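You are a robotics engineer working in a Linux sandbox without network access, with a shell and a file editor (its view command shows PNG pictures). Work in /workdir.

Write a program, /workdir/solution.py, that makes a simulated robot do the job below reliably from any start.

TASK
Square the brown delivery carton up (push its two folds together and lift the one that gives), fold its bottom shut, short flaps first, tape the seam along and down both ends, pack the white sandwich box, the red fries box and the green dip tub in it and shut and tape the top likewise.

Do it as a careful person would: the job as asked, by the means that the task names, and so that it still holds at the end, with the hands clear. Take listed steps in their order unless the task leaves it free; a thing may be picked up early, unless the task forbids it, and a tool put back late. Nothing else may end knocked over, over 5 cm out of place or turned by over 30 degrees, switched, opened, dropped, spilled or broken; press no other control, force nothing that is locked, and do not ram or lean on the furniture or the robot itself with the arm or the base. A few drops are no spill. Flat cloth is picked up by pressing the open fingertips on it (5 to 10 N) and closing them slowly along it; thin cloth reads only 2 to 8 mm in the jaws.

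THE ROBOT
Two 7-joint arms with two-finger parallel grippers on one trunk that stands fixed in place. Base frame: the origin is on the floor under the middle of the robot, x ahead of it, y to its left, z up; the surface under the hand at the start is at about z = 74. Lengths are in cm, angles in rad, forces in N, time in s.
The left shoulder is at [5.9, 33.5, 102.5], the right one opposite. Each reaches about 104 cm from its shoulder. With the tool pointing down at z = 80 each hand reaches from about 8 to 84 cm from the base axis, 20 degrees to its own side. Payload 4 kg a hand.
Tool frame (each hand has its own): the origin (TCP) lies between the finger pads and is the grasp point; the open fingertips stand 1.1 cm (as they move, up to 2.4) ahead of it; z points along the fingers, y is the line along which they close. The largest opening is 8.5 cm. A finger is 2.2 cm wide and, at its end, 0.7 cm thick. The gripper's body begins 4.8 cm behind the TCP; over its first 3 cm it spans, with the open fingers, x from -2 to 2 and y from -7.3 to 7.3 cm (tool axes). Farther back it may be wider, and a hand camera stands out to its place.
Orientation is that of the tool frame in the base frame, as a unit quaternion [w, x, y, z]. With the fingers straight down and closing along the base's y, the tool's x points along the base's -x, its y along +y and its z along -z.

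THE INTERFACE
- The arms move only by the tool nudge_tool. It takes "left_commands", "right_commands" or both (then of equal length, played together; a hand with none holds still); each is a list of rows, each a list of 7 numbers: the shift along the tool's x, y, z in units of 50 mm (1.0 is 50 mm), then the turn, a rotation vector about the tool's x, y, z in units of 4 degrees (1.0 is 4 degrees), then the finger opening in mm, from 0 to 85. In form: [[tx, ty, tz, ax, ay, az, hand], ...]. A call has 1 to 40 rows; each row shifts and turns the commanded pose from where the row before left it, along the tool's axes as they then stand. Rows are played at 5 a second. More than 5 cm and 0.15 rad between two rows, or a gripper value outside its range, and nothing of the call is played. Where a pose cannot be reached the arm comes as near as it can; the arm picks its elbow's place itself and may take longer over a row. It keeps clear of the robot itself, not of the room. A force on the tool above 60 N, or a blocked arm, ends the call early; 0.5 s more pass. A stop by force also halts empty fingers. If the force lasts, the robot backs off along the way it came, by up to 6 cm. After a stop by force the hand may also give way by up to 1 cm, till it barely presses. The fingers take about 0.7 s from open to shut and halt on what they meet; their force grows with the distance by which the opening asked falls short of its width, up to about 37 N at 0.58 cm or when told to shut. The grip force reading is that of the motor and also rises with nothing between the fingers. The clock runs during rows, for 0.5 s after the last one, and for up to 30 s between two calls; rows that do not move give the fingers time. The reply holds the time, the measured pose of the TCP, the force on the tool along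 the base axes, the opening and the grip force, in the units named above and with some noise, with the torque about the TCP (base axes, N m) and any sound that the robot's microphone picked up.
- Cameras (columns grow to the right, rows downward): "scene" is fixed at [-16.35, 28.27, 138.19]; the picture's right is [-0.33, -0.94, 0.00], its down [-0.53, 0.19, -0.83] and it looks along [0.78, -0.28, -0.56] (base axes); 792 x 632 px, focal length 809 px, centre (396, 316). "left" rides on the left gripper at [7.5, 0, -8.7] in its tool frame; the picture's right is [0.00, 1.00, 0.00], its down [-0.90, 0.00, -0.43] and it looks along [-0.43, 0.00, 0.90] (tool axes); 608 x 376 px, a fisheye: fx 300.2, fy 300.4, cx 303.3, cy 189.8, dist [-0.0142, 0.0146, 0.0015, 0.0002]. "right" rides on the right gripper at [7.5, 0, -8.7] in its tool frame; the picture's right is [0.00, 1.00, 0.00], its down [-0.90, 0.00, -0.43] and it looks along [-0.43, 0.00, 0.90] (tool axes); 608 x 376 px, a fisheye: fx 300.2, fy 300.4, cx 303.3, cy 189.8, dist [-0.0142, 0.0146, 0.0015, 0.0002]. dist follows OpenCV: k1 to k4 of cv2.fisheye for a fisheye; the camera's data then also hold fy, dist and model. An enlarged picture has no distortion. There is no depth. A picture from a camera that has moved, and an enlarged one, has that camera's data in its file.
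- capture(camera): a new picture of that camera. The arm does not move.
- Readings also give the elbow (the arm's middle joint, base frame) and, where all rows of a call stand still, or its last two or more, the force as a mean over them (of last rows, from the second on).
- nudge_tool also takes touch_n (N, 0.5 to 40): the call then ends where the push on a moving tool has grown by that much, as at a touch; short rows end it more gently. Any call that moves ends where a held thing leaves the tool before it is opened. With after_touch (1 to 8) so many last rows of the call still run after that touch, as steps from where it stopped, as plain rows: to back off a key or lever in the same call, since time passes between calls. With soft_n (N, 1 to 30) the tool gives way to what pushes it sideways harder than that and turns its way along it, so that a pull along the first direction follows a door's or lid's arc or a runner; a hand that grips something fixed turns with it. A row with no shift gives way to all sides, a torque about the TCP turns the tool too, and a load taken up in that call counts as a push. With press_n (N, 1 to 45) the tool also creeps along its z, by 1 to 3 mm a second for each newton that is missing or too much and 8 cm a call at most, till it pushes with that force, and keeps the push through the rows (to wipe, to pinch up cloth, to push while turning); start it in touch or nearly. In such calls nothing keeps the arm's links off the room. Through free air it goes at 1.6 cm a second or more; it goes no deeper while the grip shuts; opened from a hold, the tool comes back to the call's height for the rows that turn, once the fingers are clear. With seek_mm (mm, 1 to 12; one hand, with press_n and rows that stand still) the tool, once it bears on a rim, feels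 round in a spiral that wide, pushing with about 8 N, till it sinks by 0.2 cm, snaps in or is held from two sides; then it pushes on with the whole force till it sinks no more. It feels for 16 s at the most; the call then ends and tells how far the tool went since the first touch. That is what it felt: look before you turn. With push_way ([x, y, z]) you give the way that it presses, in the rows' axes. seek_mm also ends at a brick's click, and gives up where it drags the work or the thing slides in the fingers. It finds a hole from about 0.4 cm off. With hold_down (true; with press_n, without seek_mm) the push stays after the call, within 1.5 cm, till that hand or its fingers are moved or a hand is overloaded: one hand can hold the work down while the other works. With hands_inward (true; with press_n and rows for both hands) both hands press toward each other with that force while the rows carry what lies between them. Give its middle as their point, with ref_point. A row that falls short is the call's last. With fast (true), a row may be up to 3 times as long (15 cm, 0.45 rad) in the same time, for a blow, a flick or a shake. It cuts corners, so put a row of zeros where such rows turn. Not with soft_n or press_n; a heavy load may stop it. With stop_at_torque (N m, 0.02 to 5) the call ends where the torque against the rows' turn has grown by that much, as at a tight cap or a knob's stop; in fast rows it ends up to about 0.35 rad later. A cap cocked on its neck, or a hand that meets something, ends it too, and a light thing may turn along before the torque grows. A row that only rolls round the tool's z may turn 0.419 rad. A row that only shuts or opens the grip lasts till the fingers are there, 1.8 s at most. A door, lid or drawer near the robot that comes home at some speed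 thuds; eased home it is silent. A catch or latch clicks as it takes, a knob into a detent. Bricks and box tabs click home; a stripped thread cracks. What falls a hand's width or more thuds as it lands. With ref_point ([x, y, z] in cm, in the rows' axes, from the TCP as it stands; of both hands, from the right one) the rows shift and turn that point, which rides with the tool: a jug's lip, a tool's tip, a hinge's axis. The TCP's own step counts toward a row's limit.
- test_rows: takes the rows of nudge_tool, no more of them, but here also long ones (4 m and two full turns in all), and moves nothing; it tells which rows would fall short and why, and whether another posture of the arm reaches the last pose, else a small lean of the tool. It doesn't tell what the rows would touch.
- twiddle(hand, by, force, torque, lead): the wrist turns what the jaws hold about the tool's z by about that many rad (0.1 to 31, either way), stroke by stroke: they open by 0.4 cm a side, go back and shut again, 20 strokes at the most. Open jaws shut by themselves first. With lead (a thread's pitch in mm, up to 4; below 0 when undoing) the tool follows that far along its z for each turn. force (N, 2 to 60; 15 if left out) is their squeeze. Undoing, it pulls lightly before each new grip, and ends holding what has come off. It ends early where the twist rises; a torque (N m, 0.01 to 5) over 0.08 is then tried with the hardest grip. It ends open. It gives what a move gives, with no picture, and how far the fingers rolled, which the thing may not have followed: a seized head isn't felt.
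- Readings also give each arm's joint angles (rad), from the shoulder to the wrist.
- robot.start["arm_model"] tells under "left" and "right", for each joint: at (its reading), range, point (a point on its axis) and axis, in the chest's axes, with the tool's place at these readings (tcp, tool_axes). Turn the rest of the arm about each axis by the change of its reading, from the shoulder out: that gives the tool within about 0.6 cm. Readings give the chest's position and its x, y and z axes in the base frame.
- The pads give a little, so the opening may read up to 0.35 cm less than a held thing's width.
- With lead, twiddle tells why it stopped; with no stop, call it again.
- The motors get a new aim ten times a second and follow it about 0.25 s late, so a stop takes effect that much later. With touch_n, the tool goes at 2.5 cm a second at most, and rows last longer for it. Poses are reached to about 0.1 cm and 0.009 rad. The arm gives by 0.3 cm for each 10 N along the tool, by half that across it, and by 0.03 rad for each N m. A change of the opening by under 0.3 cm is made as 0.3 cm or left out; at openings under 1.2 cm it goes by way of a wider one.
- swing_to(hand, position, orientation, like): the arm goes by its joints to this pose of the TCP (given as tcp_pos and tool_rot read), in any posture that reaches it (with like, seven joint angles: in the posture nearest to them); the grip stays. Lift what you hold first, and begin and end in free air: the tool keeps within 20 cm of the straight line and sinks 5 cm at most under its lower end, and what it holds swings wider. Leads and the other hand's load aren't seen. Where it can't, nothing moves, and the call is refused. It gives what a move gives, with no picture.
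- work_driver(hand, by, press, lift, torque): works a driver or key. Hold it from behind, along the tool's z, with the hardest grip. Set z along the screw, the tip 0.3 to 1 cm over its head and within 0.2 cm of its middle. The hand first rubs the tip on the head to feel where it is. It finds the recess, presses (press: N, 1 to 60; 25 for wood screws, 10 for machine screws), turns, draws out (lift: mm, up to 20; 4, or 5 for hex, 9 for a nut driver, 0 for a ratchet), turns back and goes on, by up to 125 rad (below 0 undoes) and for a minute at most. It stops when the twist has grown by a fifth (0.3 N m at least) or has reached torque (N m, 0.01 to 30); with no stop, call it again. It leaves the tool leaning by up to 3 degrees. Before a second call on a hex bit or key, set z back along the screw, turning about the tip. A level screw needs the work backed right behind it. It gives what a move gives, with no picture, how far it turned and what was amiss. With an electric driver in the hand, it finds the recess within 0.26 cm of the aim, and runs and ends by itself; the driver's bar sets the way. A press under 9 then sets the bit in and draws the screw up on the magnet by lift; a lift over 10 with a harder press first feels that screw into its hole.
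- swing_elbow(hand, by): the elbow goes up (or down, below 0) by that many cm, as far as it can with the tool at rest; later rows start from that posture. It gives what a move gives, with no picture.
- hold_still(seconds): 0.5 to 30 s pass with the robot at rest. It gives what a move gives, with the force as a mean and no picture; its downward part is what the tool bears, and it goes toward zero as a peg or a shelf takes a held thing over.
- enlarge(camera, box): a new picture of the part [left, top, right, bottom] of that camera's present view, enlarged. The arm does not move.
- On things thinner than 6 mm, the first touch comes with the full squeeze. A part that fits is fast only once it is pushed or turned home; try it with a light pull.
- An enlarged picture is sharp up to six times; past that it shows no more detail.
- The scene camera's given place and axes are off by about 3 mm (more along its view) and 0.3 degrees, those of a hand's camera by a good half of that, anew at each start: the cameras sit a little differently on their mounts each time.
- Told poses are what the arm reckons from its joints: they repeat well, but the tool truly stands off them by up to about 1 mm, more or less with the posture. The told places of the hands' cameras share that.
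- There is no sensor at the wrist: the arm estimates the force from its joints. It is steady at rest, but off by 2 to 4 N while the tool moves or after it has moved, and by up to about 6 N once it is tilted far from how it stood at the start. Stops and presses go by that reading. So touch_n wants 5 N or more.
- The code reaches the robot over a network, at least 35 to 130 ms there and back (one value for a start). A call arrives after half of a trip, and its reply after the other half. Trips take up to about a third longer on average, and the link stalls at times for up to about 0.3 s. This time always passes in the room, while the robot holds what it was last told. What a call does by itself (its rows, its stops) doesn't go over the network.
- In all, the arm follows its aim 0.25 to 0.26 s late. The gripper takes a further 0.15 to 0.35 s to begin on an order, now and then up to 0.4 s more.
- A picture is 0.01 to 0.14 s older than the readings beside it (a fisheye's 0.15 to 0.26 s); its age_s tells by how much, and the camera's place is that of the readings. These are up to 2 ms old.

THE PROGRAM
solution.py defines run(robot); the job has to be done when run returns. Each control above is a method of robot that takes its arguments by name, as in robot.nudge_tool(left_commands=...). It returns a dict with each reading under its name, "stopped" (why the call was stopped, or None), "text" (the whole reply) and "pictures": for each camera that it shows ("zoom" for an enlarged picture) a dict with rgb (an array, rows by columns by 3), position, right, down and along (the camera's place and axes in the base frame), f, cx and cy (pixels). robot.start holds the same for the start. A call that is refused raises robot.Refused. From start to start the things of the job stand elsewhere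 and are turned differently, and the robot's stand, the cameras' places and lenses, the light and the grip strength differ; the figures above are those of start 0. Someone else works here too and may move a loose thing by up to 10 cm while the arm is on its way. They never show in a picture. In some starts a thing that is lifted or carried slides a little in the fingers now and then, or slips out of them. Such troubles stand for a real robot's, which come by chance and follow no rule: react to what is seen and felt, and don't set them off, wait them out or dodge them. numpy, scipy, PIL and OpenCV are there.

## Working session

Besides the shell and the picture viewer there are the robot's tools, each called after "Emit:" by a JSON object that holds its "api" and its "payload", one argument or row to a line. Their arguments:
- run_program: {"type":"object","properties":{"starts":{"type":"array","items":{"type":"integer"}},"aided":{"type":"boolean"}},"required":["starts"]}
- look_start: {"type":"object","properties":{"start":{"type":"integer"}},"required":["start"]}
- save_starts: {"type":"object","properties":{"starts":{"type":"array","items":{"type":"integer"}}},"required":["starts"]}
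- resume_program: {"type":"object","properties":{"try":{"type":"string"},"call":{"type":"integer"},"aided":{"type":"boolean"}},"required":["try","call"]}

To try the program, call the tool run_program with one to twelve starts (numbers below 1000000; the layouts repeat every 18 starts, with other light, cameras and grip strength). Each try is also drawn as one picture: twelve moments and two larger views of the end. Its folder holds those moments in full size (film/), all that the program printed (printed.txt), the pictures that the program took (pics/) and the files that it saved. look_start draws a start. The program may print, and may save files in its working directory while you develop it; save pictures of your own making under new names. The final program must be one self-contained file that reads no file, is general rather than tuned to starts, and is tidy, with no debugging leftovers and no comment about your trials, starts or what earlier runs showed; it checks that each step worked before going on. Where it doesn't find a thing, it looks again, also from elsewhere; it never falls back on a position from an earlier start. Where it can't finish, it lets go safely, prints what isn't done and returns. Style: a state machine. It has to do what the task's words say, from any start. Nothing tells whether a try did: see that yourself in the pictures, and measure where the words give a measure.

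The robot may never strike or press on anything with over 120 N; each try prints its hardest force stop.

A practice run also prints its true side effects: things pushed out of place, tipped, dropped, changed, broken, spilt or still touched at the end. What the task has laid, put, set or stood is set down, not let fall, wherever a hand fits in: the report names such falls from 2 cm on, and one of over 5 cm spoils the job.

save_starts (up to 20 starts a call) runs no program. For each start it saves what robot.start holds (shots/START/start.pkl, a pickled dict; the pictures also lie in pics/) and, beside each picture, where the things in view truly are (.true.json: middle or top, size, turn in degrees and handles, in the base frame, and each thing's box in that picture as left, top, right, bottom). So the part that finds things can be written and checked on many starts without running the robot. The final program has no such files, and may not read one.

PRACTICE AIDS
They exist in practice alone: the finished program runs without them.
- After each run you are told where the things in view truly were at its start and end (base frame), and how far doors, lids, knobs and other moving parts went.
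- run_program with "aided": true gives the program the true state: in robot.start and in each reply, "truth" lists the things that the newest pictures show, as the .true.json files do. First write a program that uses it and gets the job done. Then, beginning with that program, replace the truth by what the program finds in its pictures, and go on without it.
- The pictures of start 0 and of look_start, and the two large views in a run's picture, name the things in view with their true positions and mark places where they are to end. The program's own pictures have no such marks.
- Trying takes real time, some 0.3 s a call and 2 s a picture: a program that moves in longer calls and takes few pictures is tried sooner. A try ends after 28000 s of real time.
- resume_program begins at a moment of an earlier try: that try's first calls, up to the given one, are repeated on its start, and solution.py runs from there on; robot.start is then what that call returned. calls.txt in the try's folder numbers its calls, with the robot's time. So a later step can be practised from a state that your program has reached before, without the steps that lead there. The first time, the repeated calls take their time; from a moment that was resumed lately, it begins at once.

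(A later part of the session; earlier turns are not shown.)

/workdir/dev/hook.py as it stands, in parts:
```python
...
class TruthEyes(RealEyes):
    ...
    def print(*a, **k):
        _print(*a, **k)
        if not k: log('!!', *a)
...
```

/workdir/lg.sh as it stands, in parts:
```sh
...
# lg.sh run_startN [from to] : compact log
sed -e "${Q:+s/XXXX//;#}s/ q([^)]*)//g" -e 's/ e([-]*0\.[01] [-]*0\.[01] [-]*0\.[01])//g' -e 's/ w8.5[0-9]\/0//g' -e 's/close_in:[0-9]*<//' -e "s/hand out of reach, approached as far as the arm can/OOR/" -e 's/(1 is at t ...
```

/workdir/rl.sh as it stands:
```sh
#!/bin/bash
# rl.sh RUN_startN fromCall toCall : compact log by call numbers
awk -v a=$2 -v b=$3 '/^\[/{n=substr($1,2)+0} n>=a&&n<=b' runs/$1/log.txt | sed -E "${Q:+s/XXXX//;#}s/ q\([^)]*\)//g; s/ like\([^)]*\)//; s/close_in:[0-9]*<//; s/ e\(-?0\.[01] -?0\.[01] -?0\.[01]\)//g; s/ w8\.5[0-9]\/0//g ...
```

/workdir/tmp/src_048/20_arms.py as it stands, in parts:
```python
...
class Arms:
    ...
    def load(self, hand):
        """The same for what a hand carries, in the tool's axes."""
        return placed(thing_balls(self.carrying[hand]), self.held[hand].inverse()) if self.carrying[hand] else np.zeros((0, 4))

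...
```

```bash
cd /workdir && sed -n '1,/^class Eyes/p' src/30_eyes.py; grep -h "SLIDE tape gun" runs/*/log.txt | wc -l; grep "SLIDE tape gun" runs/*/log.txt | tail -50 | cut -c1-110
```

```text
# ------------------------------------------------------------------------------ models of the things
# A model maps a colour to the convex solids that show it; a solid is an array of points on its edges.

def prism(outline, depth, cuts=3):
    """The solid that a polygon sweeps along a vector."""
    ring = np.concatenate([np.linspace(a, b, cuts, endpoint=False) for a, b in zip(outline, np.roll(outline, -1, 0))])
    return np.concatenate([ring, ring + depth])


def block(length, width, low, high, middle=(0, 0)):
    corners = [vec(middle[0] + i * length / 2, middle[1] + j * width / 2, low) for i, j in ((1, 1), (-1, 1), (-1, -1), (1, -1))]
    return prism(np.array(corners), (high - low) * Z)


def drum(*rims):
    """A round solid from pairs of radius and height."""
    return np.array([vec(r * c, r * s, z) for r, z in rims for c, s in map(cos_sin, range(0, 360, 15))])


@lru_cache(None)
def carton_model(shape):
    c, s = cos_sin(shape.shear)
    top = vec(17 * c, 0, 0.4 + 17 * s)
    folds = [vec(-12.2, 0, -8.7), vec(12.2, 0, -8.7), vec(12.2, 0, -8.7) + top, vec(-12.2, 0, -8.7) + top]
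    near, far = (shape.near, shape.far) if shape.turns == BOTTOM_UP else (shape.far, shape.near)
    upper = (near, shape.short, far, shape.short)
    ends = {-1: upper if shape.turns <= BOTTOM_UP else (90,) * 4, 1: upper if shape.turns == UPRIGHT else (0,) * 4}
    panels = []
    for index, (a, b) in enumerate(zip(folds, folds[1:] + folds[:1])):
        along = unit(b - a)
        inward = np.cross(along, Y)
        rim = HALF_WALL * Y
        panels.append(prism(np.array([a - rim, b - rim, b + rim, a + rim]) - 0.2 * inward, 0.4 * inward, 6))
        for end, angles in ends.items():
            c, s = cos_sin(angles[index])
            reach, normal = FLAP * (c * end * Y + s * inward), c * inward - s * end * Y
            p, q = a + end * rim + 0.5 * along, b + end * rim - 0.5 * along
            panels.append(prism(np.array([p, q, q + reach, p + reach]) - 0.2 * normal, 0.4 * normal, 6))
    stance = Pose(MIDDLE[shape.turns] * Z, rot(X, -90 * shape.turns))
    return {'brown': [stance.point(panel) for panel in panels]}


MODELS = {GUN: {'red': [block(13, 2.2, -1.4, 1.4, (-12.5, -2.8))], 'hub': [drum((3.6, 2.5))],
                'warm': [drum((5.4, -2.4), (5.4, 2.4))]},
          SANDWICH: {'print': [np.vstack([block(12.8, 5.0, 4.3, 4.3), block(9, 5.4, 2.4, 2.6)])]},
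          FRIES: {'red': [block(10.5, 5.4, 0, 4.0)]},
          TUB: {'green': [drum((2.1, 0), (2.6, 3.4), (2.6, 3.8))]}}
# The tape gun with its loose tape, and how it may come to rest: on its back, or on edge in one of three ways.
FALLEN = {'red': MODELS[GUN]['red'],
          'warm': MODELS[GUN]['warm'] + [prism(np.array([vec(4.7, 2.6, -2.4), vec(9.5, -6.6, -2.4), vec(10.5, -7.2, -2.4)]), 4.8 * Z)]}
STANCES = [Pose(GUN_HEIGHT * Z, np.eye(3)),
           *(Pose(height * Z, rot(X, -90) @ rot(Z, pitch)) for height, pitch in ((5.4, -21.5), (5.4, 50), (6, 186.4)))]
# The tape gun on its face, from the handle's end: its white back plate hides most of the roll.
FACE_DOWN = {'red': [block(9, 2.2, -1.9, 0.9, (2, 0))], 'warm': [block(5.6, 2.4, 2.4, 2.4, (16.5, -6.3))],
             'bare': [block(11, 4.5, 2.9, 2.9, (14, -1))]}


# ------------------------------------------------------------------------------------------ seeing

def square(size):
    return np.ones((size, size), np.uint8)


def filled(mask, gap=3):
    """The convex hulls of a mask's patches, taken across small gaps."""
    mask = cv2.morphologyEx(mask.astype(np.uint8), cv2.MORPH_CLOSE, square(gap))
    for outline in cv2.findContours(mask, cv2.RETR_EXTERNAL, cv2.CHAIN_APPROX_SIMPLE)[0]:
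        cv2.fillConvexPoly(mask, cv2.convexHull(outline), 1)
    return mask > 0


def colour_maps(rgb, scale):
    """For each of the things' colours a map, 1 where it shows and -1 where not; scale is in pixels a cm."""
    image = cv2.GaussianBlur(rgb.astype(np.float32), (0, 0), 0.8)
    high, low = image.max(2), image.min(2)
    grey = (high - low < 0.24 * high) & (high > 70) & (high < 245)
    cast = np.median(image[grey] / image[grey].mean(1, keepdims=True), 0) if grey.sum() > 2000 else np.ones(3)
    burnt = np.clip((image - 240) / 12, 0, 1).max(2, keepdims=True)
    r, g, b = np.moveaxis(np.log((image + 6) / (cast + burnt * (1 - cast))), 2, 0)
    redness, yellowness = r - g, g - b
    brown = (yellowness > np.where(g > np.log(252), 0.07, 0.17)) & (redness > -0.04) & (redness < 1.1 * yellowness + 0.05)
    red = (redness > 0.3) & (redness > 2 * yellowness)
    green = (redness < -0.15) & (yellowness > 0.12)
    pinkness = (redness - 0.8 * excess(yellowness)).astype(np.float32)
    paper = cv2.dilate(low, square(7)) > 0.5 * np.percentile(low, 85)
    paper &= cv2.dilate(cv2.morphologyEx(filled(red).astype(np.uint8), cv2.MORPH_OPEN, square(int(2 * scale))), square(9)) == 0
    ink = cv2.morphologyEx(excess(pinkness), cv2.MORPH_TOPHAT, square(9)) * paper * high
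    strokes = (ink > 5) & (cv2.blur(ink, (int(scale),) * 2) > 1.8)
    masks = {'brown': brown, 'warm': brown | red, 'bare': ~(brown | red), 'red': filled(red), 'hub': filled(red),
             'green': filled(green), 'print': filled(strokes, int(1.3 * scale) | 1)}
    return {colour: mask.astype(np.float32) * 2 - 1 for colour, mask in masks.items()}


class View:
    """A picture without lens distortion, and for each colour a map: 1 seen, -1 not there, 0 hidden."""

    def __init__(self, picture, arms):
        axes = np.column_stack([picture['right'], picture['down'], picture['along']])
        self.camera = Pose(np.array(picture['position'], float), axes)
        self.rgb, self.f = np.ascontiguousarray(picture['rgb']), picture['f']
        self.centre, self.weight = np.array([picture['cx'], picture['cy']]) - 0.5, 0.4
        masks = colour_maps(self.rgb, np.clip(0.8 * self.f * max(-axes[2, 2], 0.6) / max(self.camera.p[2] - TABLE - 5, 1), 5, 16))
        if picture.get('model') == 'fisheye':
            lens = np.array([[self.f, 0, self.centre[0]], [0, picture['fy'], self.centre[1]], [0, 0, 1]])
            self.f, self.centre, self.weight = 260, np.array([400.0, 240.0]), 1.0
            plain = np.array([[260, 0, 400], [0, 260, 240], [0, 0, 1.0]])
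            maps = cv2.fisheye.initUndistortRectifyMap(lens, np.array(picture['dist'], float), np.eye(3), plain, (800, 480), cv2.CV_32FC1)
            self.rgb = cv2.remap(self.rgb, *maps, cv2.INTER_LINEAR)
            masks = {colour: cv2.remap(mask, *maps, cv2.INTER_LINEAR) for colour, mask in masks.items()}
        self.size = self.rgb.shape[:2]
        self.shade = np.log(cv2.GaussianBlur(self.rgb.max(2).astype(np.float32), (0, 0), 1) + 8)
        self.shade -= np.percentile(self.shade, 75)
        self.robot = self._balls(np.vstack([arms.balls(hand) for hand in HANDS]))
        held = self._balls(np.vstack([placed(arms.load(hand), arms.pose(hand)) for hand in HANDS]))
        self.maps = {colour: np.where(held | self.robot & (mask < 0), 0, mask) for colour, mask in masks.items()}

    def project(self, points):
        """Pixels and depths."""
        local = self.camera.local(points)
        return self.centre + self.f * local[..., :2] / np.maximum(local[..., 2:], 0.1), local[..., 2]

    def sample(self, image, points):
        pixels = self.project(points)[0].astype(np.float32)
        values = cv2.remap(image, pixels.reshape(-1, *pixels.shape[-2:]), None, cv2.INTER_LINEAR)
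        return values.reshape(pixels.shape[:-1] + image.shape[2:])

    def tint(self, points):
        """How much more red than green and than blue there is at the points."""
        colours = self.sample(np.log(cv2.GaussianBlur(self.rgb.astype(np.float32), (0, 0), 2) + 6), points)
        return colours[..., :1] - colours[..., 1:]

    def outline(self, solids, pose):
        mask = np.zeros(self.size, np.uint8)
        for solid in solids:
            pixels, depth = self.project(pose.point(solid))
            if np.count_nonzero(depth > 1.5) > 2:
                cv2.fillConvexPoly(mask, cv2.convexHull((16 * pixels[depth > 1.5]).astype(np.int32)), 1, shift=4)
        return mask

    def score(self, model, pose):
        return self.weight * sum(cv2.sumElems(cv2.copyTo(self.maps[colour], self.outline(solids, pose)))[0]
                                 for colour, solids in model.items())

    def _balls(self, balls):
        mask = np.zeros(self.size, np.uint8)
        shell = np.array([unit(vec(*p)) for p in product((-1, 0, 1), repeat=3) if any(p)])
        for centre, radius in zip(balls[:, :3], balls[:, 3]):
            if self.camera.local(centre)[2] > 2 * radius or np.linalg.norm(centre - self.camera.p) > 16:
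                mask |= self.outline([1.08 * radius * shell], Pose(centre, np.eye(3)))
        return mask > 0


def refine(views, model, pose, step=2.0, finest=0.06):
    """Slide and turn a model on the table till it covers the most of its colours."""
    def score(trial):
        return sum(view.score(model, trial) for view in views)

    radius = max(np.hypot(solid[:, 0], solid[:, 1]).max() for solids in model.values() for solid in solids)
    moves = sorted((m for m in product((-1, 0, 1), repeat=3) if 0 < np.abs(m).sum() < 3), key=lambda m: (np.abs(m).sum(), abs(m[2])))
    start, best = pose, score(pose)
    for _ in range(200):
        for x, y, turn in moves:
            trial = pose @ Pose(vec(x, y, 0) * step, rot(Z, 80 * turn * step / radius))
            value = score(trial)
            if value > best and np.linalg.norm(trial.p - start.p) < 12:
                best, pose = value, trial
                break
        else:
            step /= 2
            if step < finest:
                break
    return pose, best


def agreement(views, model, pose):
    """Share of the model's outline that has its colours, share of the rim round it that has not, pixels seen."""
    totals = np.zeros((len(model), 4))
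    for view, (index, (colour, solids)) in product(views, enumerate(model.items())):
        inner, evidence = view.outline(solids, pose), view.maps[colour]
        rim = cv2.dilate(inner, square(15)) > cv2.dilate(inner, square(7))
        totals[index] += [view.weight * np.count_nonzero(sign * evidence[part] > 0.1) for part in (inner > 0, rim) for sign in (1, -1)]
    hits, misses, spilt, clear = totals.T
    return (hits / (hits + misses + 1)).min(), clear[0] / (spilt[0] + clear[0] + 1), hits[0]


def search(views, model, middle, radius, yaws, spacing, keep=6):
    """The best few places on a grid round the middle, judged by points inside the model."""
    span = np.arange(-radius, radius + 0.01, spacing)
    grid = middle + np.stack(np.meshgrid(span, span, [0.0]), -1)[:, :, 0]
    rng = np.random.default_rng(0)
    points = {colour: np.concatenate([rng.dirichlet(np.full(len(solid), 2 / len(solid)), 36 // len(solids) + 1) @ solid for solid in solids])
              for colour, solids in model.items()}
    colour, inner = next(iter(points.items()))
    near = np.max([view.sample(view.maps[colour], grid + inner[:, 2].mean() * Z) for view in views], 0)
    places = grid[cv2.dilate(near, square(5)) > 0][:30000]
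    if not len(places):
        return []
    scores = np.array([sum(view.sample(view.maps[colour], places[:, None] + inner @ rot(Z, yaw).T).sum(1)
                           for view in views for colour, inner in points.items()) for yaw in yaws])
    found = []
    while len(found) < keep and np.isfinite(scores.max()):
        turn, index = np.unravel_index(scores.argmax(), scores.shape)
        found.append(Pose(places[index], rot(Z, yaws[turn])))
        scores[:, np.linalg.norm(places - places[index], axis=1) < 5] = -np.inf
    return found


def best_fit(views, model, starts):
    """The fit from any of the starting places that the pictures bear out best."""
    def merit(pose):
        inner, rim, pixels = agreement(views, model, pose)
        return (inner + rim) * min(1, pixels / 150) + 0.03 * np.log(pixels + 1)

    pose = max((refine(views, model, start, 1.0, 0.3)[0] for start in starts), key=merit)
    return refine(views, model, pose, 0.4)[0]


def pale_oblongs(views, grid, length, width):
    """For each point of a grid: how plain the edges and the print of a pale, even oblong round it are. Sizes are in steps."""
    shades = np.array([view.sample(view.shade, grid) for view in views])
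    bare, brown, ink = (np.array([view.sample(view.maps[colour], grid) for view in views]) for colour in ('bare', 'brown', 'print'))
    behind_card = np.array([cv2.dilate(cv2.erode(patches, square(9)), square(7)) for patches in brown]) >= 0
    shown = ((np.abs(bare) > 0.99) & ~behind_card).astype(np.float32)

    def mean(values, size, witnesses=1):
        return cv2.blur((values * shown).sum(0), size) / np.maximum(cv2.blur(shown.sum(0), size), witnesses)

    edges, slopes = [], np.gradient(shades, axis=(1, 2))
    for axis, strip, half in ((0, (length - 8, 1), width // 2), (1, (1, width - 6), length // 2)):
        steps = np.abs([cv2.blur(slope, tuple(np.minimum(strip, 16))) for slope in slopes[axis]])
        sharp = steps - np.minimum(np.roll(steps, 3, axis + 1), np.roll(steps, -3, axis + 1))
        edges += [np.roll(mean(np.clip(sharp / 0.02, 0, 0.85) + np.clip(sharp / 0.4, 0, 0.25), strip), side * half, axis) for side in (-1, 1)]
    flaws = (bare < 0) | (shades < -0.4) | (np.hypot(*slopes) > np.where(ink > 0, 0.09, 0.03))
    return (np.min(edges, 0) + np.mean(edges, 0)) / 2 - mean(flaws, (length - 6, width - 6)) + 0.4 * mean(ink > 0, (length - 20, 3), 2)


class Eyes:
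105
runs/028_start6/log.txt:   SLIDE tape gun (-5.1 1.8 4.9) -> (-6.4 1.8 1.0)
runs/028_start6/log.txt:   SLIDE tape gun (-6.4 1.8 1.0) -> (-6.5 1.7 1.3)
runs/028_start6/log.txt:   SLIDE tape gun (-6.5 1.7 1.3) -> (-6.1 1.7 4.1)
runs/028_start7/log.txt:   SLIDE tape gun (-4.3 1.7 4.5) -> (-21.5 23.3 22.4)
runs/028_start9/log.txt:   SLIDE tape gun (-4.2 1.7 4.4) -> (-4.2 2.1 4.3)
runs/028_start9/log.txt:   SLIDE tape gun (-4.2 2.1 4.3) -> (-4.3 1.7 4.4)
runs/029_start10/log.txt:   SLIDE tape gun (-4.9 1.8 5.0) -> (-4.3 1.7 5.4)
runs/029_start10/log.txt:   SLIDE tape gun (-4.3 1.7 5.4) -> (-4.7 1.7 5.2)
runs/029_start10/log.txt:   SLIDE tape gun (-3.7 1.7 5.9) -> (-4.0 1.7 5.7)
runs/029_start13/log.txt:   SLIDE tape gun (-3.6 1.8 3.9) -> (-3.7 1.8 4.9)
runs/029_start16/log.txt:   SLIDE tape gun (-4.3 1.7 4.4) -> (-4.7 1.8 4.8)
runs/029_start17/log.txt:   SLIDE tape gun (-4.1 1.8 4.4) -> (-3.6 1.8 4.9)
runs/029_start17/log.txt:   SLIDE tape gun (-4.0 1.9 4.1) -> (-4.3 1.6 4.3)
runs/032_start7/log.txt:   SLIDE tape gun (-4.0 1.8 4.1) -> (-3.4 1.8 5.2)
runs/035_start202/log.txt:   SLIDE tape gun (-3.7 1.7 4.0) -> (-4.1 1.7 4.4)
runs/035_start202/log.txt:   SLIDE tape gun (-3.8 1.8 4.2) -> (-3.3 1.7 4.6)
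runs/035_start202/log.txt:   SLIDE tape gun (-3.3 1.7 4.6) -> (-4.4 1.7 5.4)
runs/035_start204/log.txt:   SLIDE tape gun (-3.5 1.6 5.0) -> (-4.1 1.7 5.4)
runs/035_start209/log.txt:   SLIDE tape gun (-4.1 1.7 4.3) -> (-4.5 1.6 4.3)
runs/035_start211/log.txt:   SLIDE tape gun (-3.8 1.8 4.1) -> (-4.1 1.7 4.4)
runs/035_start211/log.txt:   SLIDE tape gun (-3.9 1.8 4.0) -> (-4.3 1.7 4.2)
runs/035_start211/log.txt:   SLIDE tape gun (-4.3 1.7 4.2) -> (-4.7 1.6 4.6)
runs/035_start216/log.txt:   SLIDE tape gun (-3.8 1.7 4.2) -> (-3.9 1.6 4.6)
runs/037_start241/log.txt:   SLIDE tape gun (-4.3 1.7 4.4) -> (-17.9 4.7 21.1)
runs/039_start257/log.txt:   SLIDE tape gun (-4.1 1.8 4.2) -> (-4.5 1.6 4.8)
runs/039_start263/log.txt:   SLIDE tape gun (-3.8 1.7 4.1) -> (-3.7 1.7 4.9)
runs/039_start264/log.txt:   SLIDE tape gun (-4.0 1.8 4.1) -> (-13.2 25.3 14.0)
runs/040_start255/log.txt:   SLIDE tape gun (-3.8 1.8 4.2) -> (-4.1 1.7 4.9)
runs/041_start258/log.txt:   SLIDE tape gun (-4.5 1.7 4.1) -> (-4.0 1.8 4.8)
runs/041_start259/log.txt:   SLIDE tape gun (-3.7 1.7 3.9) -> (-2.3 1.8 5.3)
runs/042_start252/log.txt:   SLIDE tape gun (-3.8 1.8 4.1) -> (-4.1 1.7 4.5)
runs/042_start252/log.txt:   SLIDE tape gun (-3.8 1.8 4.1) -> (-4.2 1.8 4.6)
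runs/042_start263/log.txt:   SLIDE tape gun (-4.0 1.8 4.1) -> (-4.4 1.8 4.6)
runs/042_start274/log.txt:   SLIDE tape gun (-3.9 1.7 4.5) -> (-4.3 1.7 4.7)
runs/042_start275/log.txt:   SLIDE tape gun (-4.0 1.8 4.1) -> (-3.7 1.7 4.5)
runs/042_start275/log.txt:   SLIDE tape gun (-4.1 1.8 4.2) -> (-0.0 0.3 6.2)
runs/042_start276/log.txt:   SLIDE tape gun (-3.8 1.8 4.0) -> (-3.4 1.8 4.5)
runs/042_start277/log.txt:   SLIDE tape gun (-4.1 1.7 4.3) -> (-4.5 1.7 4.7)
runs/042_start278/log.txt:   SLIDE tape gun (-3.8 1.8 3.9) -> (-4.1 1.7 4.3)
runs/043_start257/log.txt:   SLIDE tape gun (-4.0 1.9 4.3) -> (-1.3 0.9 8.7)
runs/043_start278/log.txt:   SLIDE tape gun (-3.5 1.7 3.9) -> (-4.0 1.6 4.5)
runs/043_start278/log.txt:   SLIDE tape gun (-3.8 1.7 3.9) -> (-4.1 1.7 4.2)
runs/043_start279/log.txt:   SLIDE tape gun (-3.8 1.8 4.3) -> (-4.0 1.7 5.1)
runs/043_start283/log.txt:   SLIDE tape gun (-3.8 1.7 4.2) -> (-4.3 1.7 4.6)
runs/043_start283/log.txt:   SLIDE tape gun (-4.0 1.7 4.3) -> (-4.4 1.7 4.7)
runs/043_start284/log.txt:   SLIDE tape gun (-3.7 1.7 4.3) -> (1.4 -1.3 6.3)
runs/043_start284/log.txt:   SLIDE tape gun (-3.7 1.7 4.3) -> (0.9 0.6 7.1)
runs/043_start284/log.txt:   SLIDE tape gun (-3.7 1.7 4.3) -> (-4.1 1.8 4.5)
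runs/043_start285/log.txt:   SLIDE tape gun (-4.0 1.7 4.3) -> (-11.8 26.4 12.5)
runs/051_start296/log.txt:   SLIDE tape gun (-4.1 1.7 4.4) -> (-4.0 1.8 5.3)
```

```bash
cd /workdir && grep -h "^\[136\]" runs/051_start296/log.txt; echo; n=$(grep ">> tape at" runs/043_start279/log.txt | head -1 | awk '{print $5}'); ./rl.sh 043_start279 $n $((n+55)) | cut -c1-170; echo; echo snaps outside cut_tape:; grep -H "snap" runs/0[345]*/log.txt | grep -v cut_tape | sed -E 's/ q\([^)]*\)//g; s/runs\///; s/\/log.txt//' | cut -c1-260
```

```text
[136] 320s lift:41<tape:544 |r p(20.6 0.1 40.6) e(-5.1 0.1 6.8) F(-0 -3 -1) ROL(14.15 0.05 2.67) M(0.44 -0.15 -0.09) q(-0.6 0.5 -0.5 1.2 -0.4 0.9 0.7) STOP stopped in row 14 (right hand): the held thing left the tool; the commanded pose is now the measured one ['heard: snap, thud, thud, thud'] => fbf=87 lbf=90 Kbf=86 lw=90 rbf=90 d(0.3 0.2) 0 t90

[113] 263s fetch_gun:437 |r p(47.9 -20.4 6.1) e(-0.1 0.1 3.1) F(-0 2 -3) w2.21/22  d(0.0 -0.1) 2 in(-3.8 1.8 4.3)
>> tape at call 113
[114] 269s tape:521 |r e(-18.4 20.7 27.2) F(-0 -2 -5) ROL(22.91 0.19 -4.64) w2.21/22  d(0.0 -0.1) 2 in(-3.9 1.7 4.4)
[115] 272s find_carton:207 |l p(-5.5 0.0 32.6) F(0 -1 0) w8.00/0
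   see carton  (62.0 -20.1) -68 err(0.1 -0.0) -0.3 (0.95 0.83 47895.00) 0.8s
[118] 275s tape:523 |l p(-5.5 -0.0 27.6) e(0.1 -0.3 -5.0) F(0 -0 1) w8.00/0  d(-0.1 0.0) 0 in(-3.9 1.7 4.4)
[119] 277s tape:524 |l p(-5.3 -0.0 21.5) e(0.2 -0.0 -6.1) F(-1 1 13) w8.16/3  d(-0.1 0.0) -1 in(-3.9 1.7 4.4)
[120] 280s tape:525 |l p(-5.2 -0.0 20.2) e(0.3 -0.0 -0.4) F(-3 -1 22) w8.47/8  d(-0.1 0.1) -1 in(-4.0 1.7 4.4)
[121] 282s tape:527 |r e(-0.8 0.8 -3.9) F(1 1 -3) ROL(15.56 0.10 -4.69) w2.21/22  d(-0.1 0.1) -1 in(-3.9 1.7 4.4)
[122] 284s land:20<tape:528 |r e(-1.0 0.1 -0.0) F(1 1 -4) ROL(14.53 0.16 -4.70) w2.21/22  d(-0.1 0.1) -1 in(-3.9 1.7 4.3)
[123] 285s land:20<tape:528 |r e(-0.2 0.2 0.0) F(1 1 -5) ROL(14.33 0.24 -4.66) w2.21/22  d(-0.1 0.1) -1 in(-4.0 1.8 4.3)
[124] 286s land:20<tape:528 |r e(-0.3 0.2 -0.0) F(0 2 -5) ROL(14.06 0.17 -4.67) w2.21/22  d(-0.1 0.1) -1 in(-3.9 1.7 4.4)
[125] 287s land:20<tape:528 |r e(-0.3 0.2 -0.0) F(-0 -0 -4) ROL(13.79 0.24 -4.68) w2.21/21  d(-0.1 0.1) -1 in(-3.9 1.8 4.3)
[126] 288s land:20<tape:528 |r F(3 0 -4) ROL(13.67 0.10 -4.56) w2.21/22  d(-0.1 0.1) -1 in(-3.9 1.7 4.3)
[127] 290s land:20<tape:528 |r F(4 0 -5) ROL(13.62 0.12 -4.72) w2.21/22  d(-0.1 0.1) -1 in(-4.0 1.7 4.3)
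[128] 291s land:20<tape:528 |r F(6 1 -3) ROL(13.59 0.13 -4.78) w2.21/21 ['rip']  d(-0.1 0.1) -1 in(-3.9 1.7 4.4)
[129] 293s roll:31<tape:529 |r e(0.1 0.1 2.2) F(3 -0 -6) ROL(13.46 0.10 -2.70) w2.21/22 ['rip']  d(-0.1 0.1) -1 in(-3.9 1.8 4.3)
[130] 295s roll:31<tape:529 |r e(0.4 0.1 2.1) F(4 -2 -5) ROL(13.45 0.10 -0.59) w2.21/22 ['rip']  d(-0.1 0.1) -1 in(-4.0 1.8 4.4)
[131] 301s lift:41<tape:530 |r e(-14.1 0.2 7.8) F(1 -1 -5) ROL(11.45 0.17 2.63) w2.21/22  d(-0.1 0.1) -1 in(-4.0 1.7 4.3)
[132] 302s land:20<tape:531 |r e(-0.0 0.2 -0.6) F(1 1 -4) ROL(11.42 0.21 2.01) w2.21/22
[133] 304s land:20<tape:531 |r e(-0.0 0.2 -0.3) F(1 -1 -4) ROL(11.39 0.22 1.72) w2.21/22  d(-0.1 0.1) -1 in(-4.0 1.8 4.3)
[134] 305s land:20<tape:531 |r e(0.1 0.3 -0.3) F(-1 0 -4) ROL(11.48 0.26 1.48) w2.21/22  d(-0.1 0.1) -1 in(-3.9 1.7 4.3)
[135] 306s land:20<tape:531 |r e(0.0 0.3 -0.1) F(-0 -1 0) ROL(11.49 0.34 1.41) w2.21/21 ['rip']  d(-0.1 0.1) -1 in(-4.0 1.7 4.3)
[136] 308s roll:31<tape:532 |r e(-2.6 0.1 0.1) F(1 -2 4) ROL(8.94 0.20 1.38) w2.21/22 ['rip']
[137] 311s roll:31<tape:532 |r e(-2.6 0.2 0.4) F(1 1 4) ROL(6.13 0.24 1.39) w2.21/22 ['rip']
[138] 313s roll:31<tape:532 |r e(-2.7 0.2 0.4) F(-1 -0 2) ROL(3.25 0.19 1.39) w2.21/22 ['rip']  d(-0.1 0.1) -1 in(-3.9 1.7 4.4)
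[139] 315s tape:533 |l p(-5.5 -0.1 22.7) e(-0.0 -0.1 4.2) F(1 2 -1)  d(-0.1 0.1) -1 in(-3.9 1.7 4.3)
[140] 317s tape:534 |l p(-7.3 6.6 24.2) e(-1.8 6.6 1.6) F(1 -1 1)
[141] 320s tape:535 |l p(-7.3 6.7 21.2) e(-0.1 0.0 -3.1) F(-3 -1 17)
[142] 322s roll:31<tape:536 |r e(-4.3 0.2 0.4) F(1 -0 2) ROL(0.19 0.24 1.38) w2.21/22 ['rip']  d(-0.1 0.1) -1 in(-4.0 1.7 4.3)
[143] 325s roll:31<tape:536 |r e(-4.3 0.3 0.3) F(1 1 4) ROL(-2.73 0.12 1.39) w2.21/22 ['rip']  d(-0.1 0.1) -1 in(-4.0 1.8 4.4)
[144] 328s roll:31<tape:536 |r e(-4.3 0.3 0.1) F(1 -1 4) ROL(-5.69 0.12 1.39) w2.21/22 ['rip']  d(-0.1 0.1) -1 in(-3.9 1.7 4.3)
[145] 331s roll:31<tape:536 |r e(-4.2 0.3 0.0) F(1 -0 2) ROL(-8.62 0.14 1.40) w2.21/22 ['rip, rip']  d(-0.1 0.1) -1 in(-4.0 1.7 4.3)
[146] 334s roll:31<tape:536 |r e(-4.3 0.3 -0.1) F(2 -0 2) ROL(-11.78 0.18 1.38) w2.21/22 ['rip']  d(-0.1 0.1) -1 in(-4.0 1.8 4.3)
[147] 340s lift:41<tape:537 |r e(-11.8 0.3 -7.6) F(2 1 -3) ROL(-15.26 0.22 -0.91) w2.21/22  d(-0.1 0.1) -1 in(-4.0 1.7 4.3)
[148] 341s land:20<tape:538 |r e(0.7 0.3 0.2) F(-1 -1 -4) ROL(-14.53 0.21 -0.90) w2.21/21  d(-0.1 0.1) -1 in(-3.9 1.7 4.3)
[149] 342s land:20<tape:538 |r e(0.3 0.3 0.2) F(-1 -1 -3) ROL(-14.23 0.23 -0.91) w2.21/22  d(-0.1 0.1) -1 in(-4.0 1.7 4.3)
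[150] 344s land:20<tape:538 |r e(0.3 0.3 0.2) F(1 0 -4) ROL(-14.05 0.25 -0.88) w2.21/22
[151] 345s land:20<tape:538 |r e(0.3 0.3 0.2) F(1 -0 -5) ROL(-13.81 0.23 -0.90) w2.21/22  d(-0.1 0.1) -1 in(-4.0 1.7 4.4)
[152] 346s land:20<tape:538 |r e(0.2 0.4 0.2) F(-3 0 -3) ROL(-13.69 0.25 -1.00) w2.21/21  d(-0.1 0.1) -1 in(-4.1 1.7 4.3)
[153] 347s land:20<tape:538 |r e(0.0 0.3 0.1) F(-5 0 -3) ROL(-13.69 0.17 -1.12) w2.21/22  d(-0.1 0.1) -1 in(-4.0 1.7 4.3)
[154] 348s land:20<tape:538 |r e(-0.1 0.3 0.1) F(-6 -0 -2) ROL(-13.60 0.20 -1.21) w2.21/22 ['rip']  d(-0.1 0.1) -1 in(-4.1 1.7 4.3)
[155] 350s roll:31<tape:539 |r e(-0.1 0.3 -1.5) F(-7 1 -4) ROL(-13.44 0.25 -2.89) w2.23/22 ['rip']  d(-0.0 0.1) 0 in(-4.1 1.7 4.3)
[156] 352s roll:31<tape:539 |r e(-0.4 0.3 -1.5) F(-4 -0 -1) ROL(-13.41 0.28 -4.66) w2.23/22 ['rip']  d(-0.0 0.1) 0 in(-4.1 1.5 4.3)
[157] 354s cut_tape:550<tape:540 |r e(2.0 0.3 2.4) F(-5 -1 -6) ROL(-13.32 0.33 -4.66) w2.23/21  d(-0.0 0.1) 0 in(-4.1 1.6 4.3)
[158] 356s cut_tape:550<tape:540 |r e(0.9 0.3 1.1) F(-3 -1 -6) ROL(-13.27 0.26 -4.61) w2.23/21
[159] 357s cut_tape:550<tape:540 |r e(0.9 0.3 1.0) F(-3 0 -7) ROL(-13.40 0.31 -4.66) w2.23/22 ['snap']
[160] 359s cut_tape:553<tape:540 |r e(-3.7 0.3 0.1) F(0 1 -5) ROL(-16.51 0.31 -4.47) w2.23/21  d(-0.0 0.1) 0 in(-4.1 1.7 4.2)
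[161] 364s cut_tape:554<tape:540 |r e(50.4 0.2 12.5) F(-1 -0 -3) ROL(20.22 0.22 5.08) w2.21/22  d(-0.0 0.1) 0 in(-4.0 1.7 4.3)
[162] 366s tape:543 |l p(-7.3 6.7 25.3) e(0.0 -0.0 5.5) F(1 -2 0)
[163] 367s tape:544 |l p(-17.3 6.8 29.4) e(-10.0 0.1 4.1) F(-1 -1 1)  d(-0.0 0.1) 0 in(-4.1 1.7 4.3)
>> return_gun at call 163
[164] 375s return_gun:561 |r p(47.3 -21.5 7.2) e(24.1 -21.5 -36.5) F(0 0 -6) w2.21/22  d(-0.0 0.1) 0 in(-4.0 1.7 5.1)
   SLIDE tape gun (-3.8 1.8 4.3) -> (-4.0 1.7 5.1)
[165] 378s set_down:682<return_gun:562 |r p(47.3 -21.5 7.2) e(0.0 0.1 0.2) F(0 0 -6) w2.21/22  d(-0.0 0.1) 0 in(-3.9 1.7 5.1)
[166] 379s set_down:683<return_gun:562 |r p(47.2 -21.7 5.9) e(-0.1 -0.2 -1.3) F(-0 1 -6) w2.21/22  d(-0.0 0.1) 0 in(-3.9 1.8 5.1)
[167] 382s set_down:684<return_gun:562 |r p(47.2 -21.7 3.3) e(-0.0 -0.0 -2.7) F(0 -1 3) w2.21/22  d(-0.0 0.1) 0 in(-4.1 1.7 4.9)
[168] 385s release:697<set_down:685 |r p(47.2 -21.7 3.3) e(-0.0 -0.1 0.3) F(1 0 1) w4.96/0  d(-0.0 0.1) 0

snaps outside cut_tape:
035_start202:[382] 804s roll:31<tape:454 |r p(27.3 -0.1 23.4) e(0.6 -0.1 2.3) F(6 -0 -6) ROL(14.51 -0.07 -2.67) M(0.27 -0.98 -0.16) w2.24/27 ['heard: rip, snap, rip'] => ltf=90 lw=90 ftf=90 rtf=90 Ktf=90 d(0.5 -0.1) -0 t90 in(-4.4 1.9 5.4)
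035_start202:[394] 832s roll:31<tape:461 |r p(-0.8 -0.0 33.0) e(-4.2 -0.0 1.1) F(1 3 7) ROL(0.29 0.24 2.40) M(-0.06 -0.21 -0.09) w2.20/27 ['heard: snap'] => ltf=90 lw=90 ftf=90 rtf=90 Ktf=90 d(0.5 -0.1) -0 t90 in(-4.5 1.7 5.4)
035_start202:[410] 864s roll:31<tape:464 |r p(-28.5 -0.0 19.8) e(-0.2 -0.0 -1.2) F(-6 5 -3) ROL(-13.77 0.10 -4.40) M(-0.33 1.02 -0.59) w2.20/27 ['heard: rip, snap, rip']
035_start204:[401] 844s roll:31<tape:464 |r p(-28.7 -0.1 19.5) e(-0.4 -0.1 -1.5) F(-7 -2 -2) ROL(-13.93 0.05 -4.67) M(-0.02 0.85 0.38) w2.18/40 ['heard: rip, snap, rip'] => lw=90 ltf=90 ftf=90 Ktf=90 rtf=90 d(0.2 -0.0) -0 t90 in(-4.0 1.7 5.5)
035_start211:[413] 889s roll:31<tape:464 |r p(-28.8 0.0 19.5) e(-0.5 0.0 -1.5) F(-6 -1 -5) ROL(-14.05 0.05 -4.66) M(0.41 0.73 0.07) w2.21/33 ['heard: rip, snap, rip'] => lw=90 ltf=90 rtf=90 Ktf=90 ftf=90 d(0.2 -0.0) 1 t90 in(-4.8 1.6 4.6)
039_start263:[142] 315s tape:507 |l p(-7.3 6.6 24.4) e(-1.8 6.6 1.8) F(-2 3 0) ['heard: snap'] => lbf=90 fbf=53 lw=90 Kbf=90 rbf=90 Ktf=2 d(0.6 0.1) -1 t90 in(-3.7 1.7 4.9)
043_start283:[380] 836s roll:31<tape:529 |r p(26.7 -0.2 23.3) e(0.2 -0.2 2.2) F(4 -1 -8) ROL(13.92 -0.22 -2.76) M(0.22 -0.66 0.07) w2.20/33 ['heard: snap, rip'] => ltf=90 lw=90 ftf=90 Ktf=90 rtf=90 d(-0.0 0.2) 0 t90 in(-4.5 1.8 4.7)
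051_start296:[136] 320s lift:41<tape:544 |r p(20.6 0.1 40.6) e(-5.1 0.1 6.8) F(-0 -3 -1) ROL(14.15 0.05 2.67) M(0.44 -0.15 -0.09) STOP stopped in row 14 (right hand): the held thing left the tool; the commanded pose is now the measured one ['heard: snap, thud,
```

```bash
cd /workdir && python - <<'E'
import json
for t in json.load(open('shots/0/pics/000_scene.true.json')):
    if 'gun' in t['name']: print(t)
E
sed -n 80,260p dev/hook.py; ls runs/*/look_*_hand.pkl | wc -l; sed -n '/def move/,/def travel/p;/def _check_loads/,$p' src/20_arms.py
```

```text
            if r.get('stopped'): o += ' STOP ' + str(r['stopped'])[:150]
            extra = [l[:150] for l in r['text'].split('\n') if not l.startswith(('time_s', 'left_', 'right_', 'chest', 'left joints', 'right joints', 'stop'))]
            b = s.brief()
            log(o + (' ' + str(extra) if extra else '') + (' =>' + b if b != getattr(s, 'lastb', None) else '')); s.lastb = b
            s.slide()
            return r
        return call

def true_box(tap):
    t = tap.truth
    if 'C' not in t: return None
    c = t['C']
    if 'C left wall' in t and 'C right wall' in t and t['C left wall']['now'] > 70 and c['tilt'] > 20:
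        l, r = np.array(t['C left wall']['centre']), np.array(t['C right wall']['centre'])
        yaw = heading(r - l); 
        if c['tilt'] > 80 and c['tilt'] < 100 and abs(wrap(c['yaw'] - yaw, 180)) < 8: yaw += wrap(c['yaw'] - yaw, 180)
        return Pose.on_table(*((l + r) / 2)[:2], yaw)
    return Pose.on_table(*c['centre'][:2], c['yaw'])
def true_shape(tap):
    t = tap.truth; c = t['C']
    lw = t['C left wall']['now'] if 'C left wall' in t else 2
    z = c['centre'][2] - TABLE
    turns = LYING if z < 2.5 else UPRIGHT if z < 8 else BOTTOM_UP if z < 15.5 else ON_ITS_SIDE
    end = 'bottom' if turns == BOTTOM_UP else 'top'
    g = lambda n: t.get(f'C {n} {end} flap', {}).get('now', 0)
    near, far = ('front', 'back') if turns == BOTTOM_UP else ('back', 'front')
    return Shape(turns, lw, min(g('left'), g('right')), g(near), g(far))
def true_thing(tap, name):
    t = tap.truth.get(TN[name])
    if not t: return None
    if name == GUN:
        if 45 < t['tilt'] < 135: return None
        return Pose.on_table(*t['centre'][:2], t['yaw'], GUN_HEIGHT) @ Pose(0 * X, rot(X, 180 * (t['tilt'] > 90))) @ Pose(vec(3.65, .9, 0), np.eye(3))
    return Pose.on_table(*t['centre'][:2], t['yaw'], t['foot_top_z'][0] - TABLE)

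RECORDS = []
def record(eyes, kind, pics, **kw):
    tap = eyes.robot; out = {}
    for cam, p in pics.items():
        out[cam] = {k: v for k, v in p.items() if k != 'rgb'}
        out[cam]['png'] = cv2.imencode('.png', np.ascontiguousarray(p['rgb']), [cv2.IMWRITE_PNG_COMPRESSION, 1])[1]
    plain = lambda v: ('Pose', v.p, v.R) if isinstance(v, Pose) else ('Shape', *v) if isinstance(v, Shape) else [plain(x) for x in v] if isinstance(v, (list, tuple)) else v
    rec = dict(kind=kind, n=tap.n, where=tap.where(), pics=out, truth=dict(tap.truth), fresh=set(tap.fresh), carrying=dict(eyes.arms.carrying), held=plain([eyes.arms.held[h] for h in HANDS]),
               reading={k: v for k, v in tap.last.items() if k not in ('pictures', 'truth')}, **{k: plain(v) for k, v in kw.items()})
    pickle.dump(rec, open(f'look_{tap.n:04d}_{kind}.pkl', 'wb'))

RealEyes = Eyes
_best_fit = best_fit; AG = []
def best_fit(*a):
    r = _best_fit(*a); AG.append(agreement(a[0], a[1], r)); return r
class CamTap:
    def __init__(s, tap): s.tap = tap; s.pics = {}
    def capture(s, camera):
        r = s.tap.capture(camera=camera); s.pics[camera] = r['pictures'][camera]; return r
    def __getattr__(s, n): return getattr(s.tap, n)
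class TruthEyes(RealEyes):
    """real vision, checked against the truth; with STUB the truth is used"""
    def __init__(s, robot, arms):
        RealEyes.__init__(s, CamTap(robot), arms)
    def both(s, kind, real, truth, period=360, **kw):
        AG.clear(); t0 = time.process_time()
        try: seen = real()
        except Exception:
            if not STUB: raise
            log(traceback.format_exc()); seen = None
        record(s, kind, {c: s.robot.pics[c] for c in s.views}, **kw)
        t = truth() if s.robot.truth and ('C' in s.robot.truth or kind in ('gun', 'food', 'down')) else None
        o = f'   see {kind} {kw.get("name", "")}'
        if isinstance(seen, Pose): o += f' {f3(seen.p[:2])} {seen.yaw:.0f}' + (f' err{f3(t.local(seen.p)[:2])} {wrap(seen.yaw - t.yaw, period):.1f}' if t else '')
        else: o += f' {tuple(seen) if isinstance(seen, Shape) else seen}' + (' WRONG ' + str(t) if t and seen != t else '')
        log(o, f3(AG[-1], 2) if AG else '', f'{time.process_time() - t0:.1f}s')
        return t if STUB and t else seen
    def survey(s):
        out = RealEyes.survey(s); record(s, 'survey', s.robot.pics)
        log('   survey', {k: (f3(v.p[:2]), round(v.yaw)) for k, v in out.items()})
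        if STUB:
            out.update({n: true_thing(s.robot, n) for n in SIZE}); out[CARTON] = true_box(s.robot)
            out.setdefault(GUN, Pose.on_table(95, -25, 45, 3))
        return out
    def carton(s, guess, shape):
        return s.both('carton', lambda: RealEyes.carton(s, guess, shape), lambda: true_box(s.robot), guess=guess, shape=shape)
    def likeliest(s, box, shapes):
        def truth():
            t = true_shape(s.robot)
            return min(shapes, key=lambda x: 1000 * abs(x.turns - t.turns) + sum(abs(a - b) for a, b in zip(x[1:], t[1:])))
        got = []
        def real():
            got.extend(RealEyes.likeliest(s, box, shapes)); return got[0]
        shape = s.both('likeliest', real, truth, guess=box, shapes=list(shapes))
        return shape, true_box(s.robot) if STUB else got[1]
    def stance(s, box, before):
        got = []
        def real():
            got.extend(RealEyes.stance(s, box, before)); return got[0]
        shape = s.both('stance', real, lambda: Shape(true_shape(s.robot).turns), guess=box, shape=before)
        return shape, got[1]
    def taped(s, box, deck):
        return s.both('taped', lambda: RealEyes.taped(s, box, deck), lambda: True, guess=box, deck=deck)
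    def gun(s, guess):
        r = s.both('gun', lambda: RealEyes.gun(s, guess), lambda: true_thing(s.robot, GUN) if TN[GUN] in s.robot.fresh else None, guess=guess)
        return r if r and r.R[2, 2] > .5 else None
    def fallen_gun(s, guess):
        r = RealEyes.fallen_gun(s, guess); record(s, 'fallen', {c: s.robot.pics[c] for c in s.views}, guess=guess); t = s.robot.truth.get(TN[GUN])
        log('   see fallen', r and f"{f3(r.point(vec(-3.65, -.9, 0)))} {r.yaw:.0f} face {f3(r.R[:, 2])}", t and f"true {t['centre']} {t['yaw']} tilt {t['tilt']} {TN[GUN] in s.robot.fresh}")
        return r
    def overturned_gun(s, guess):
        r = s.both('down', lambda: RealEyes.overturned_gun(s, guess), lambda: true_thing(s.robot, GUN) if TN[GUN] in s.robot.fresh else None, guess=guess)
        return r if r and face_down(r) else None
    def food(s, name, guess):
        def truth():
            g = true_thing(s.robot, name)
            return g._replace(R=guess.R) if name == TUB else g @ Pose(0 * X, rot(Z, 180)) if abs(wrap(g.yaw - guess.yaw)) > 90 else g
        r = s.both('food', lambda: RealEyes.food(s, name, guess), truth, 180, guess=guess, name=name)
        for n in SIZE if s.robot.truth and 'locate' in s.robot.where() else ():
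            t = s.robot.truth.get(TN[n]); b = true_box(s.robot)
            if t and TN[n] in s.robot.fresh: log('   inside', n, f3(b.local(np.array(t['centre']))), f"{wrap(t['yaw'] - b.yaw, 180):.0f}", t['tilt'])
        return r

def enc(v):
    if isinstance(v, Pose): return {'~P': [v.p.tolist(), v.R.tolist(), None if v.grip is None else float(v.grip)]}
    if isinstance(v, Shape): return {'~S': [float(x) if isinstance(x, float) else int(x) for x in v]}
    if isinstance(v, Bench): return {'~B': enc(vars(v))}
    if isinstance(v, set): return {'~s': list(v)}
    if isinstance(v, dict): return {k: enc(x) for k, x in v.items()}
    if isinstance(v, np.generic): return v.item()
    return v
def dec(v):
    if not isinstance(v, dict): return v
    if '~P' in v: return Pose(np.array(v['~P'][0]), np.array(v['~P'][1]), v['~P'][2])
    if '~S' in v: return Shape(*v['~S'])
    if '~s' in v: return set(v['~s'])
    if '~B' in v:
        b = Bench.__new__(Bench); vars(b).update(dec(v['~B'])); return b
    return {k: dec(x) for k, x in v.items()}
STATES = {}
def logged(job, tap, name):
    real = getattr(Job, name)
    def state(self):
        if sys._getframe(1).f_code.co_name == 'run':
            STATES[tap.n] = dict(state=name, job=enc({k: v for k, v in vars(job).items() if k not in ('robot', 'arms', 'eyes', 'setbacks', 'interrupted')}),
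                                 arms=enc({k: getattr(job.arms, k) for k in ('aim', 'carrying', 'held')}), truth=tap.truth.copy())
            json.dump(STATES, open('states.json', 'w')); log(f'>> {name} at call {tap.n}')
            if name in STOP_AT: return None
        return real(self)
    state.__name__ = name
    setattr(Job, name, state)
def resume(job, tap, robot):
    st = RESUME[min(RESUME, key=lambda t: abs(t - robot.start['time_s']))]
    tap.truth = {**st['truth'], **tap.truth}
    vars(job).update(dec(st['job'])); vars(job.arms).update(dec(st['arms']))
    if not hasattr(job.bench, 'gun'): job.bench.gun = job.gun_home or job.gun
    if 'experiment' in globals(): return experiment(job, tap)
    job.run(getattr(job, st['state']))

JOB0 = Roller.__init__.__code__.co_firstlineno - 6
def run(robot):
    global print, Eyes
    tap = Tap(robot)
    def print(*a, **k):
        _print(*a, **k)
        if not k: log('!!', *a)
    Eyes = TruthEyes
    if 'arm_model' not in robot.start: tap.start = {**tap.hold_still(seconds=0.5), 'arm_model': ARM_MODEL}
    job = Job(tap); tap.job = job
    try:
        for name in ('square', 'turn', 'fold_short', 'fold_long', 'fetch_gun', 'tape', 'return_gun', 'inspect', 'pack', 'finish', 'make_room', 'check_square', 'draw_in', 'locate_gun', 'push_gun', 'overturn_gun', 'locate_food', 'put_in', 'pass_on', 'slide_food', 'slide_gun', 'lift_gun', 'locate_carton'): logged(job, tap, name)
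        if RESUME: resume(job, tap, robot)
        else: job.run(job.survey)
    except Exception:
        log(traceback.format_exc()); raise
81
    def move(self, step=3.0, turn=8.0, hold=0, touch=None, **ways):
        """Lead hands through a pose or a list of poses each. Tells whether a touch of the given force ended it."""
        rows = in_steps(self.aim, {hand: listed(way) for hand, way in ways.items()}, step, turn)
        rows += rows[-1:] * hold
        self.heard = ''
        while rows:
            if any(self.aim[hand].gap(goal)[0] > 4.9 or self.aim[hand].gap(goal)[1] > 8.5 for hand, goal in rows[0].items()):
                rows[:1] = in_steps(self.aim, {hand: [goal] for hand, goal in rows[0].items()}, step, turn)
            played, stop = self._play(rows[:40], **({'touch_n': touch} if touch else {}))
            if stop and 'as was asked' in stop:
                return True
            if stop and 'left the tool' not in stop:
                raise Trouble(f'an arm was stopped: {stop}')
            self._check_loads(stop)
            for hand, goal in rows[played - 1].items():
                distance, angle = self.aim[hand].gap(goal)
                if not stop and (distance > 1.5 or angle > 6):
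                    raise OutOfReach(f'the {hand} arm does not get there')
            rows = rows[played:]
        return False

    def shift(self, step=3.0, **shifts):
        self.move(step=step, **{hand: self.aim[hand].moved(shift) for hand, shift in shifts.items()})

    def set_fingers(self, hand, opening):
        self.move(hold=3, **{hand: self.aim[hand].opened(opening)})

    def grasp(self, hand, width, squeeze):
        """Shut the fingers on a thing of about that width, by some mm more than it lets them. Tells if it is there."""
        for _ in range(5):
            self.set_fingers(hand, max(0, 10 * width - squeeze))
            width = self.width(hand)
            if self.gripping(hand):
                return True
        return False

    def gripping(self, hand):
        return self.width(hand) > max(1.0, self.aim[hand].grip / 10 + 0.2)

    def travel(self, **ways):
    def _check_loads(self, stop):
        for hand, thing in self.carrying.items():
            if thing and (not self.gripping(hand) or stop and 'left the tool' in stop and hand in stop):
                self.carrying[hand] = None
                raise Slip(thing, self.pose(hand) @ self.held[hand].inverse())

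    def _play(self, rows, **order):
        """One call. Tells how many rows were played, and why it was stopped."""
        for hand in rows[0]:
            commands = order[hand + '_commands'] = []
            for last, pose in zip([self.aim[hand]] + [row[hand] for row in rows], (row[hand] for row in rows)):
                turn = turn_between(last.R, pose.R) / np.radians(4)
                commands.append([*map(float, (*last.local(pose.p) / 5, *turn, pose.grip))])
        self.reading = self.robot.nudge_tool(**order)
        text, stop = self.reading['text'], self.reading['stopped']
        self.heard += ' '.join(line for line in text.splitlines() if line.startswith('heard'))
        short = dict(re.findall(r'(left|right) hand out of reach.*?row (\d+)', text))
        played = min(map(int, [*short.values(), *re.findall(r'row (\d+)', stop or '')[:1], len(rows)]))
        self.aim.update(rows[played - 1])
        self.settle(*short)
        if stop:
            self.settle(*(HANDS if 'measured one' in stop else rows[0]))
        return played, stopTraceback (most recent call last):
  File "<stdin>", line 3, in <module>
TypeError: string indices must be integers, not 'str'
```

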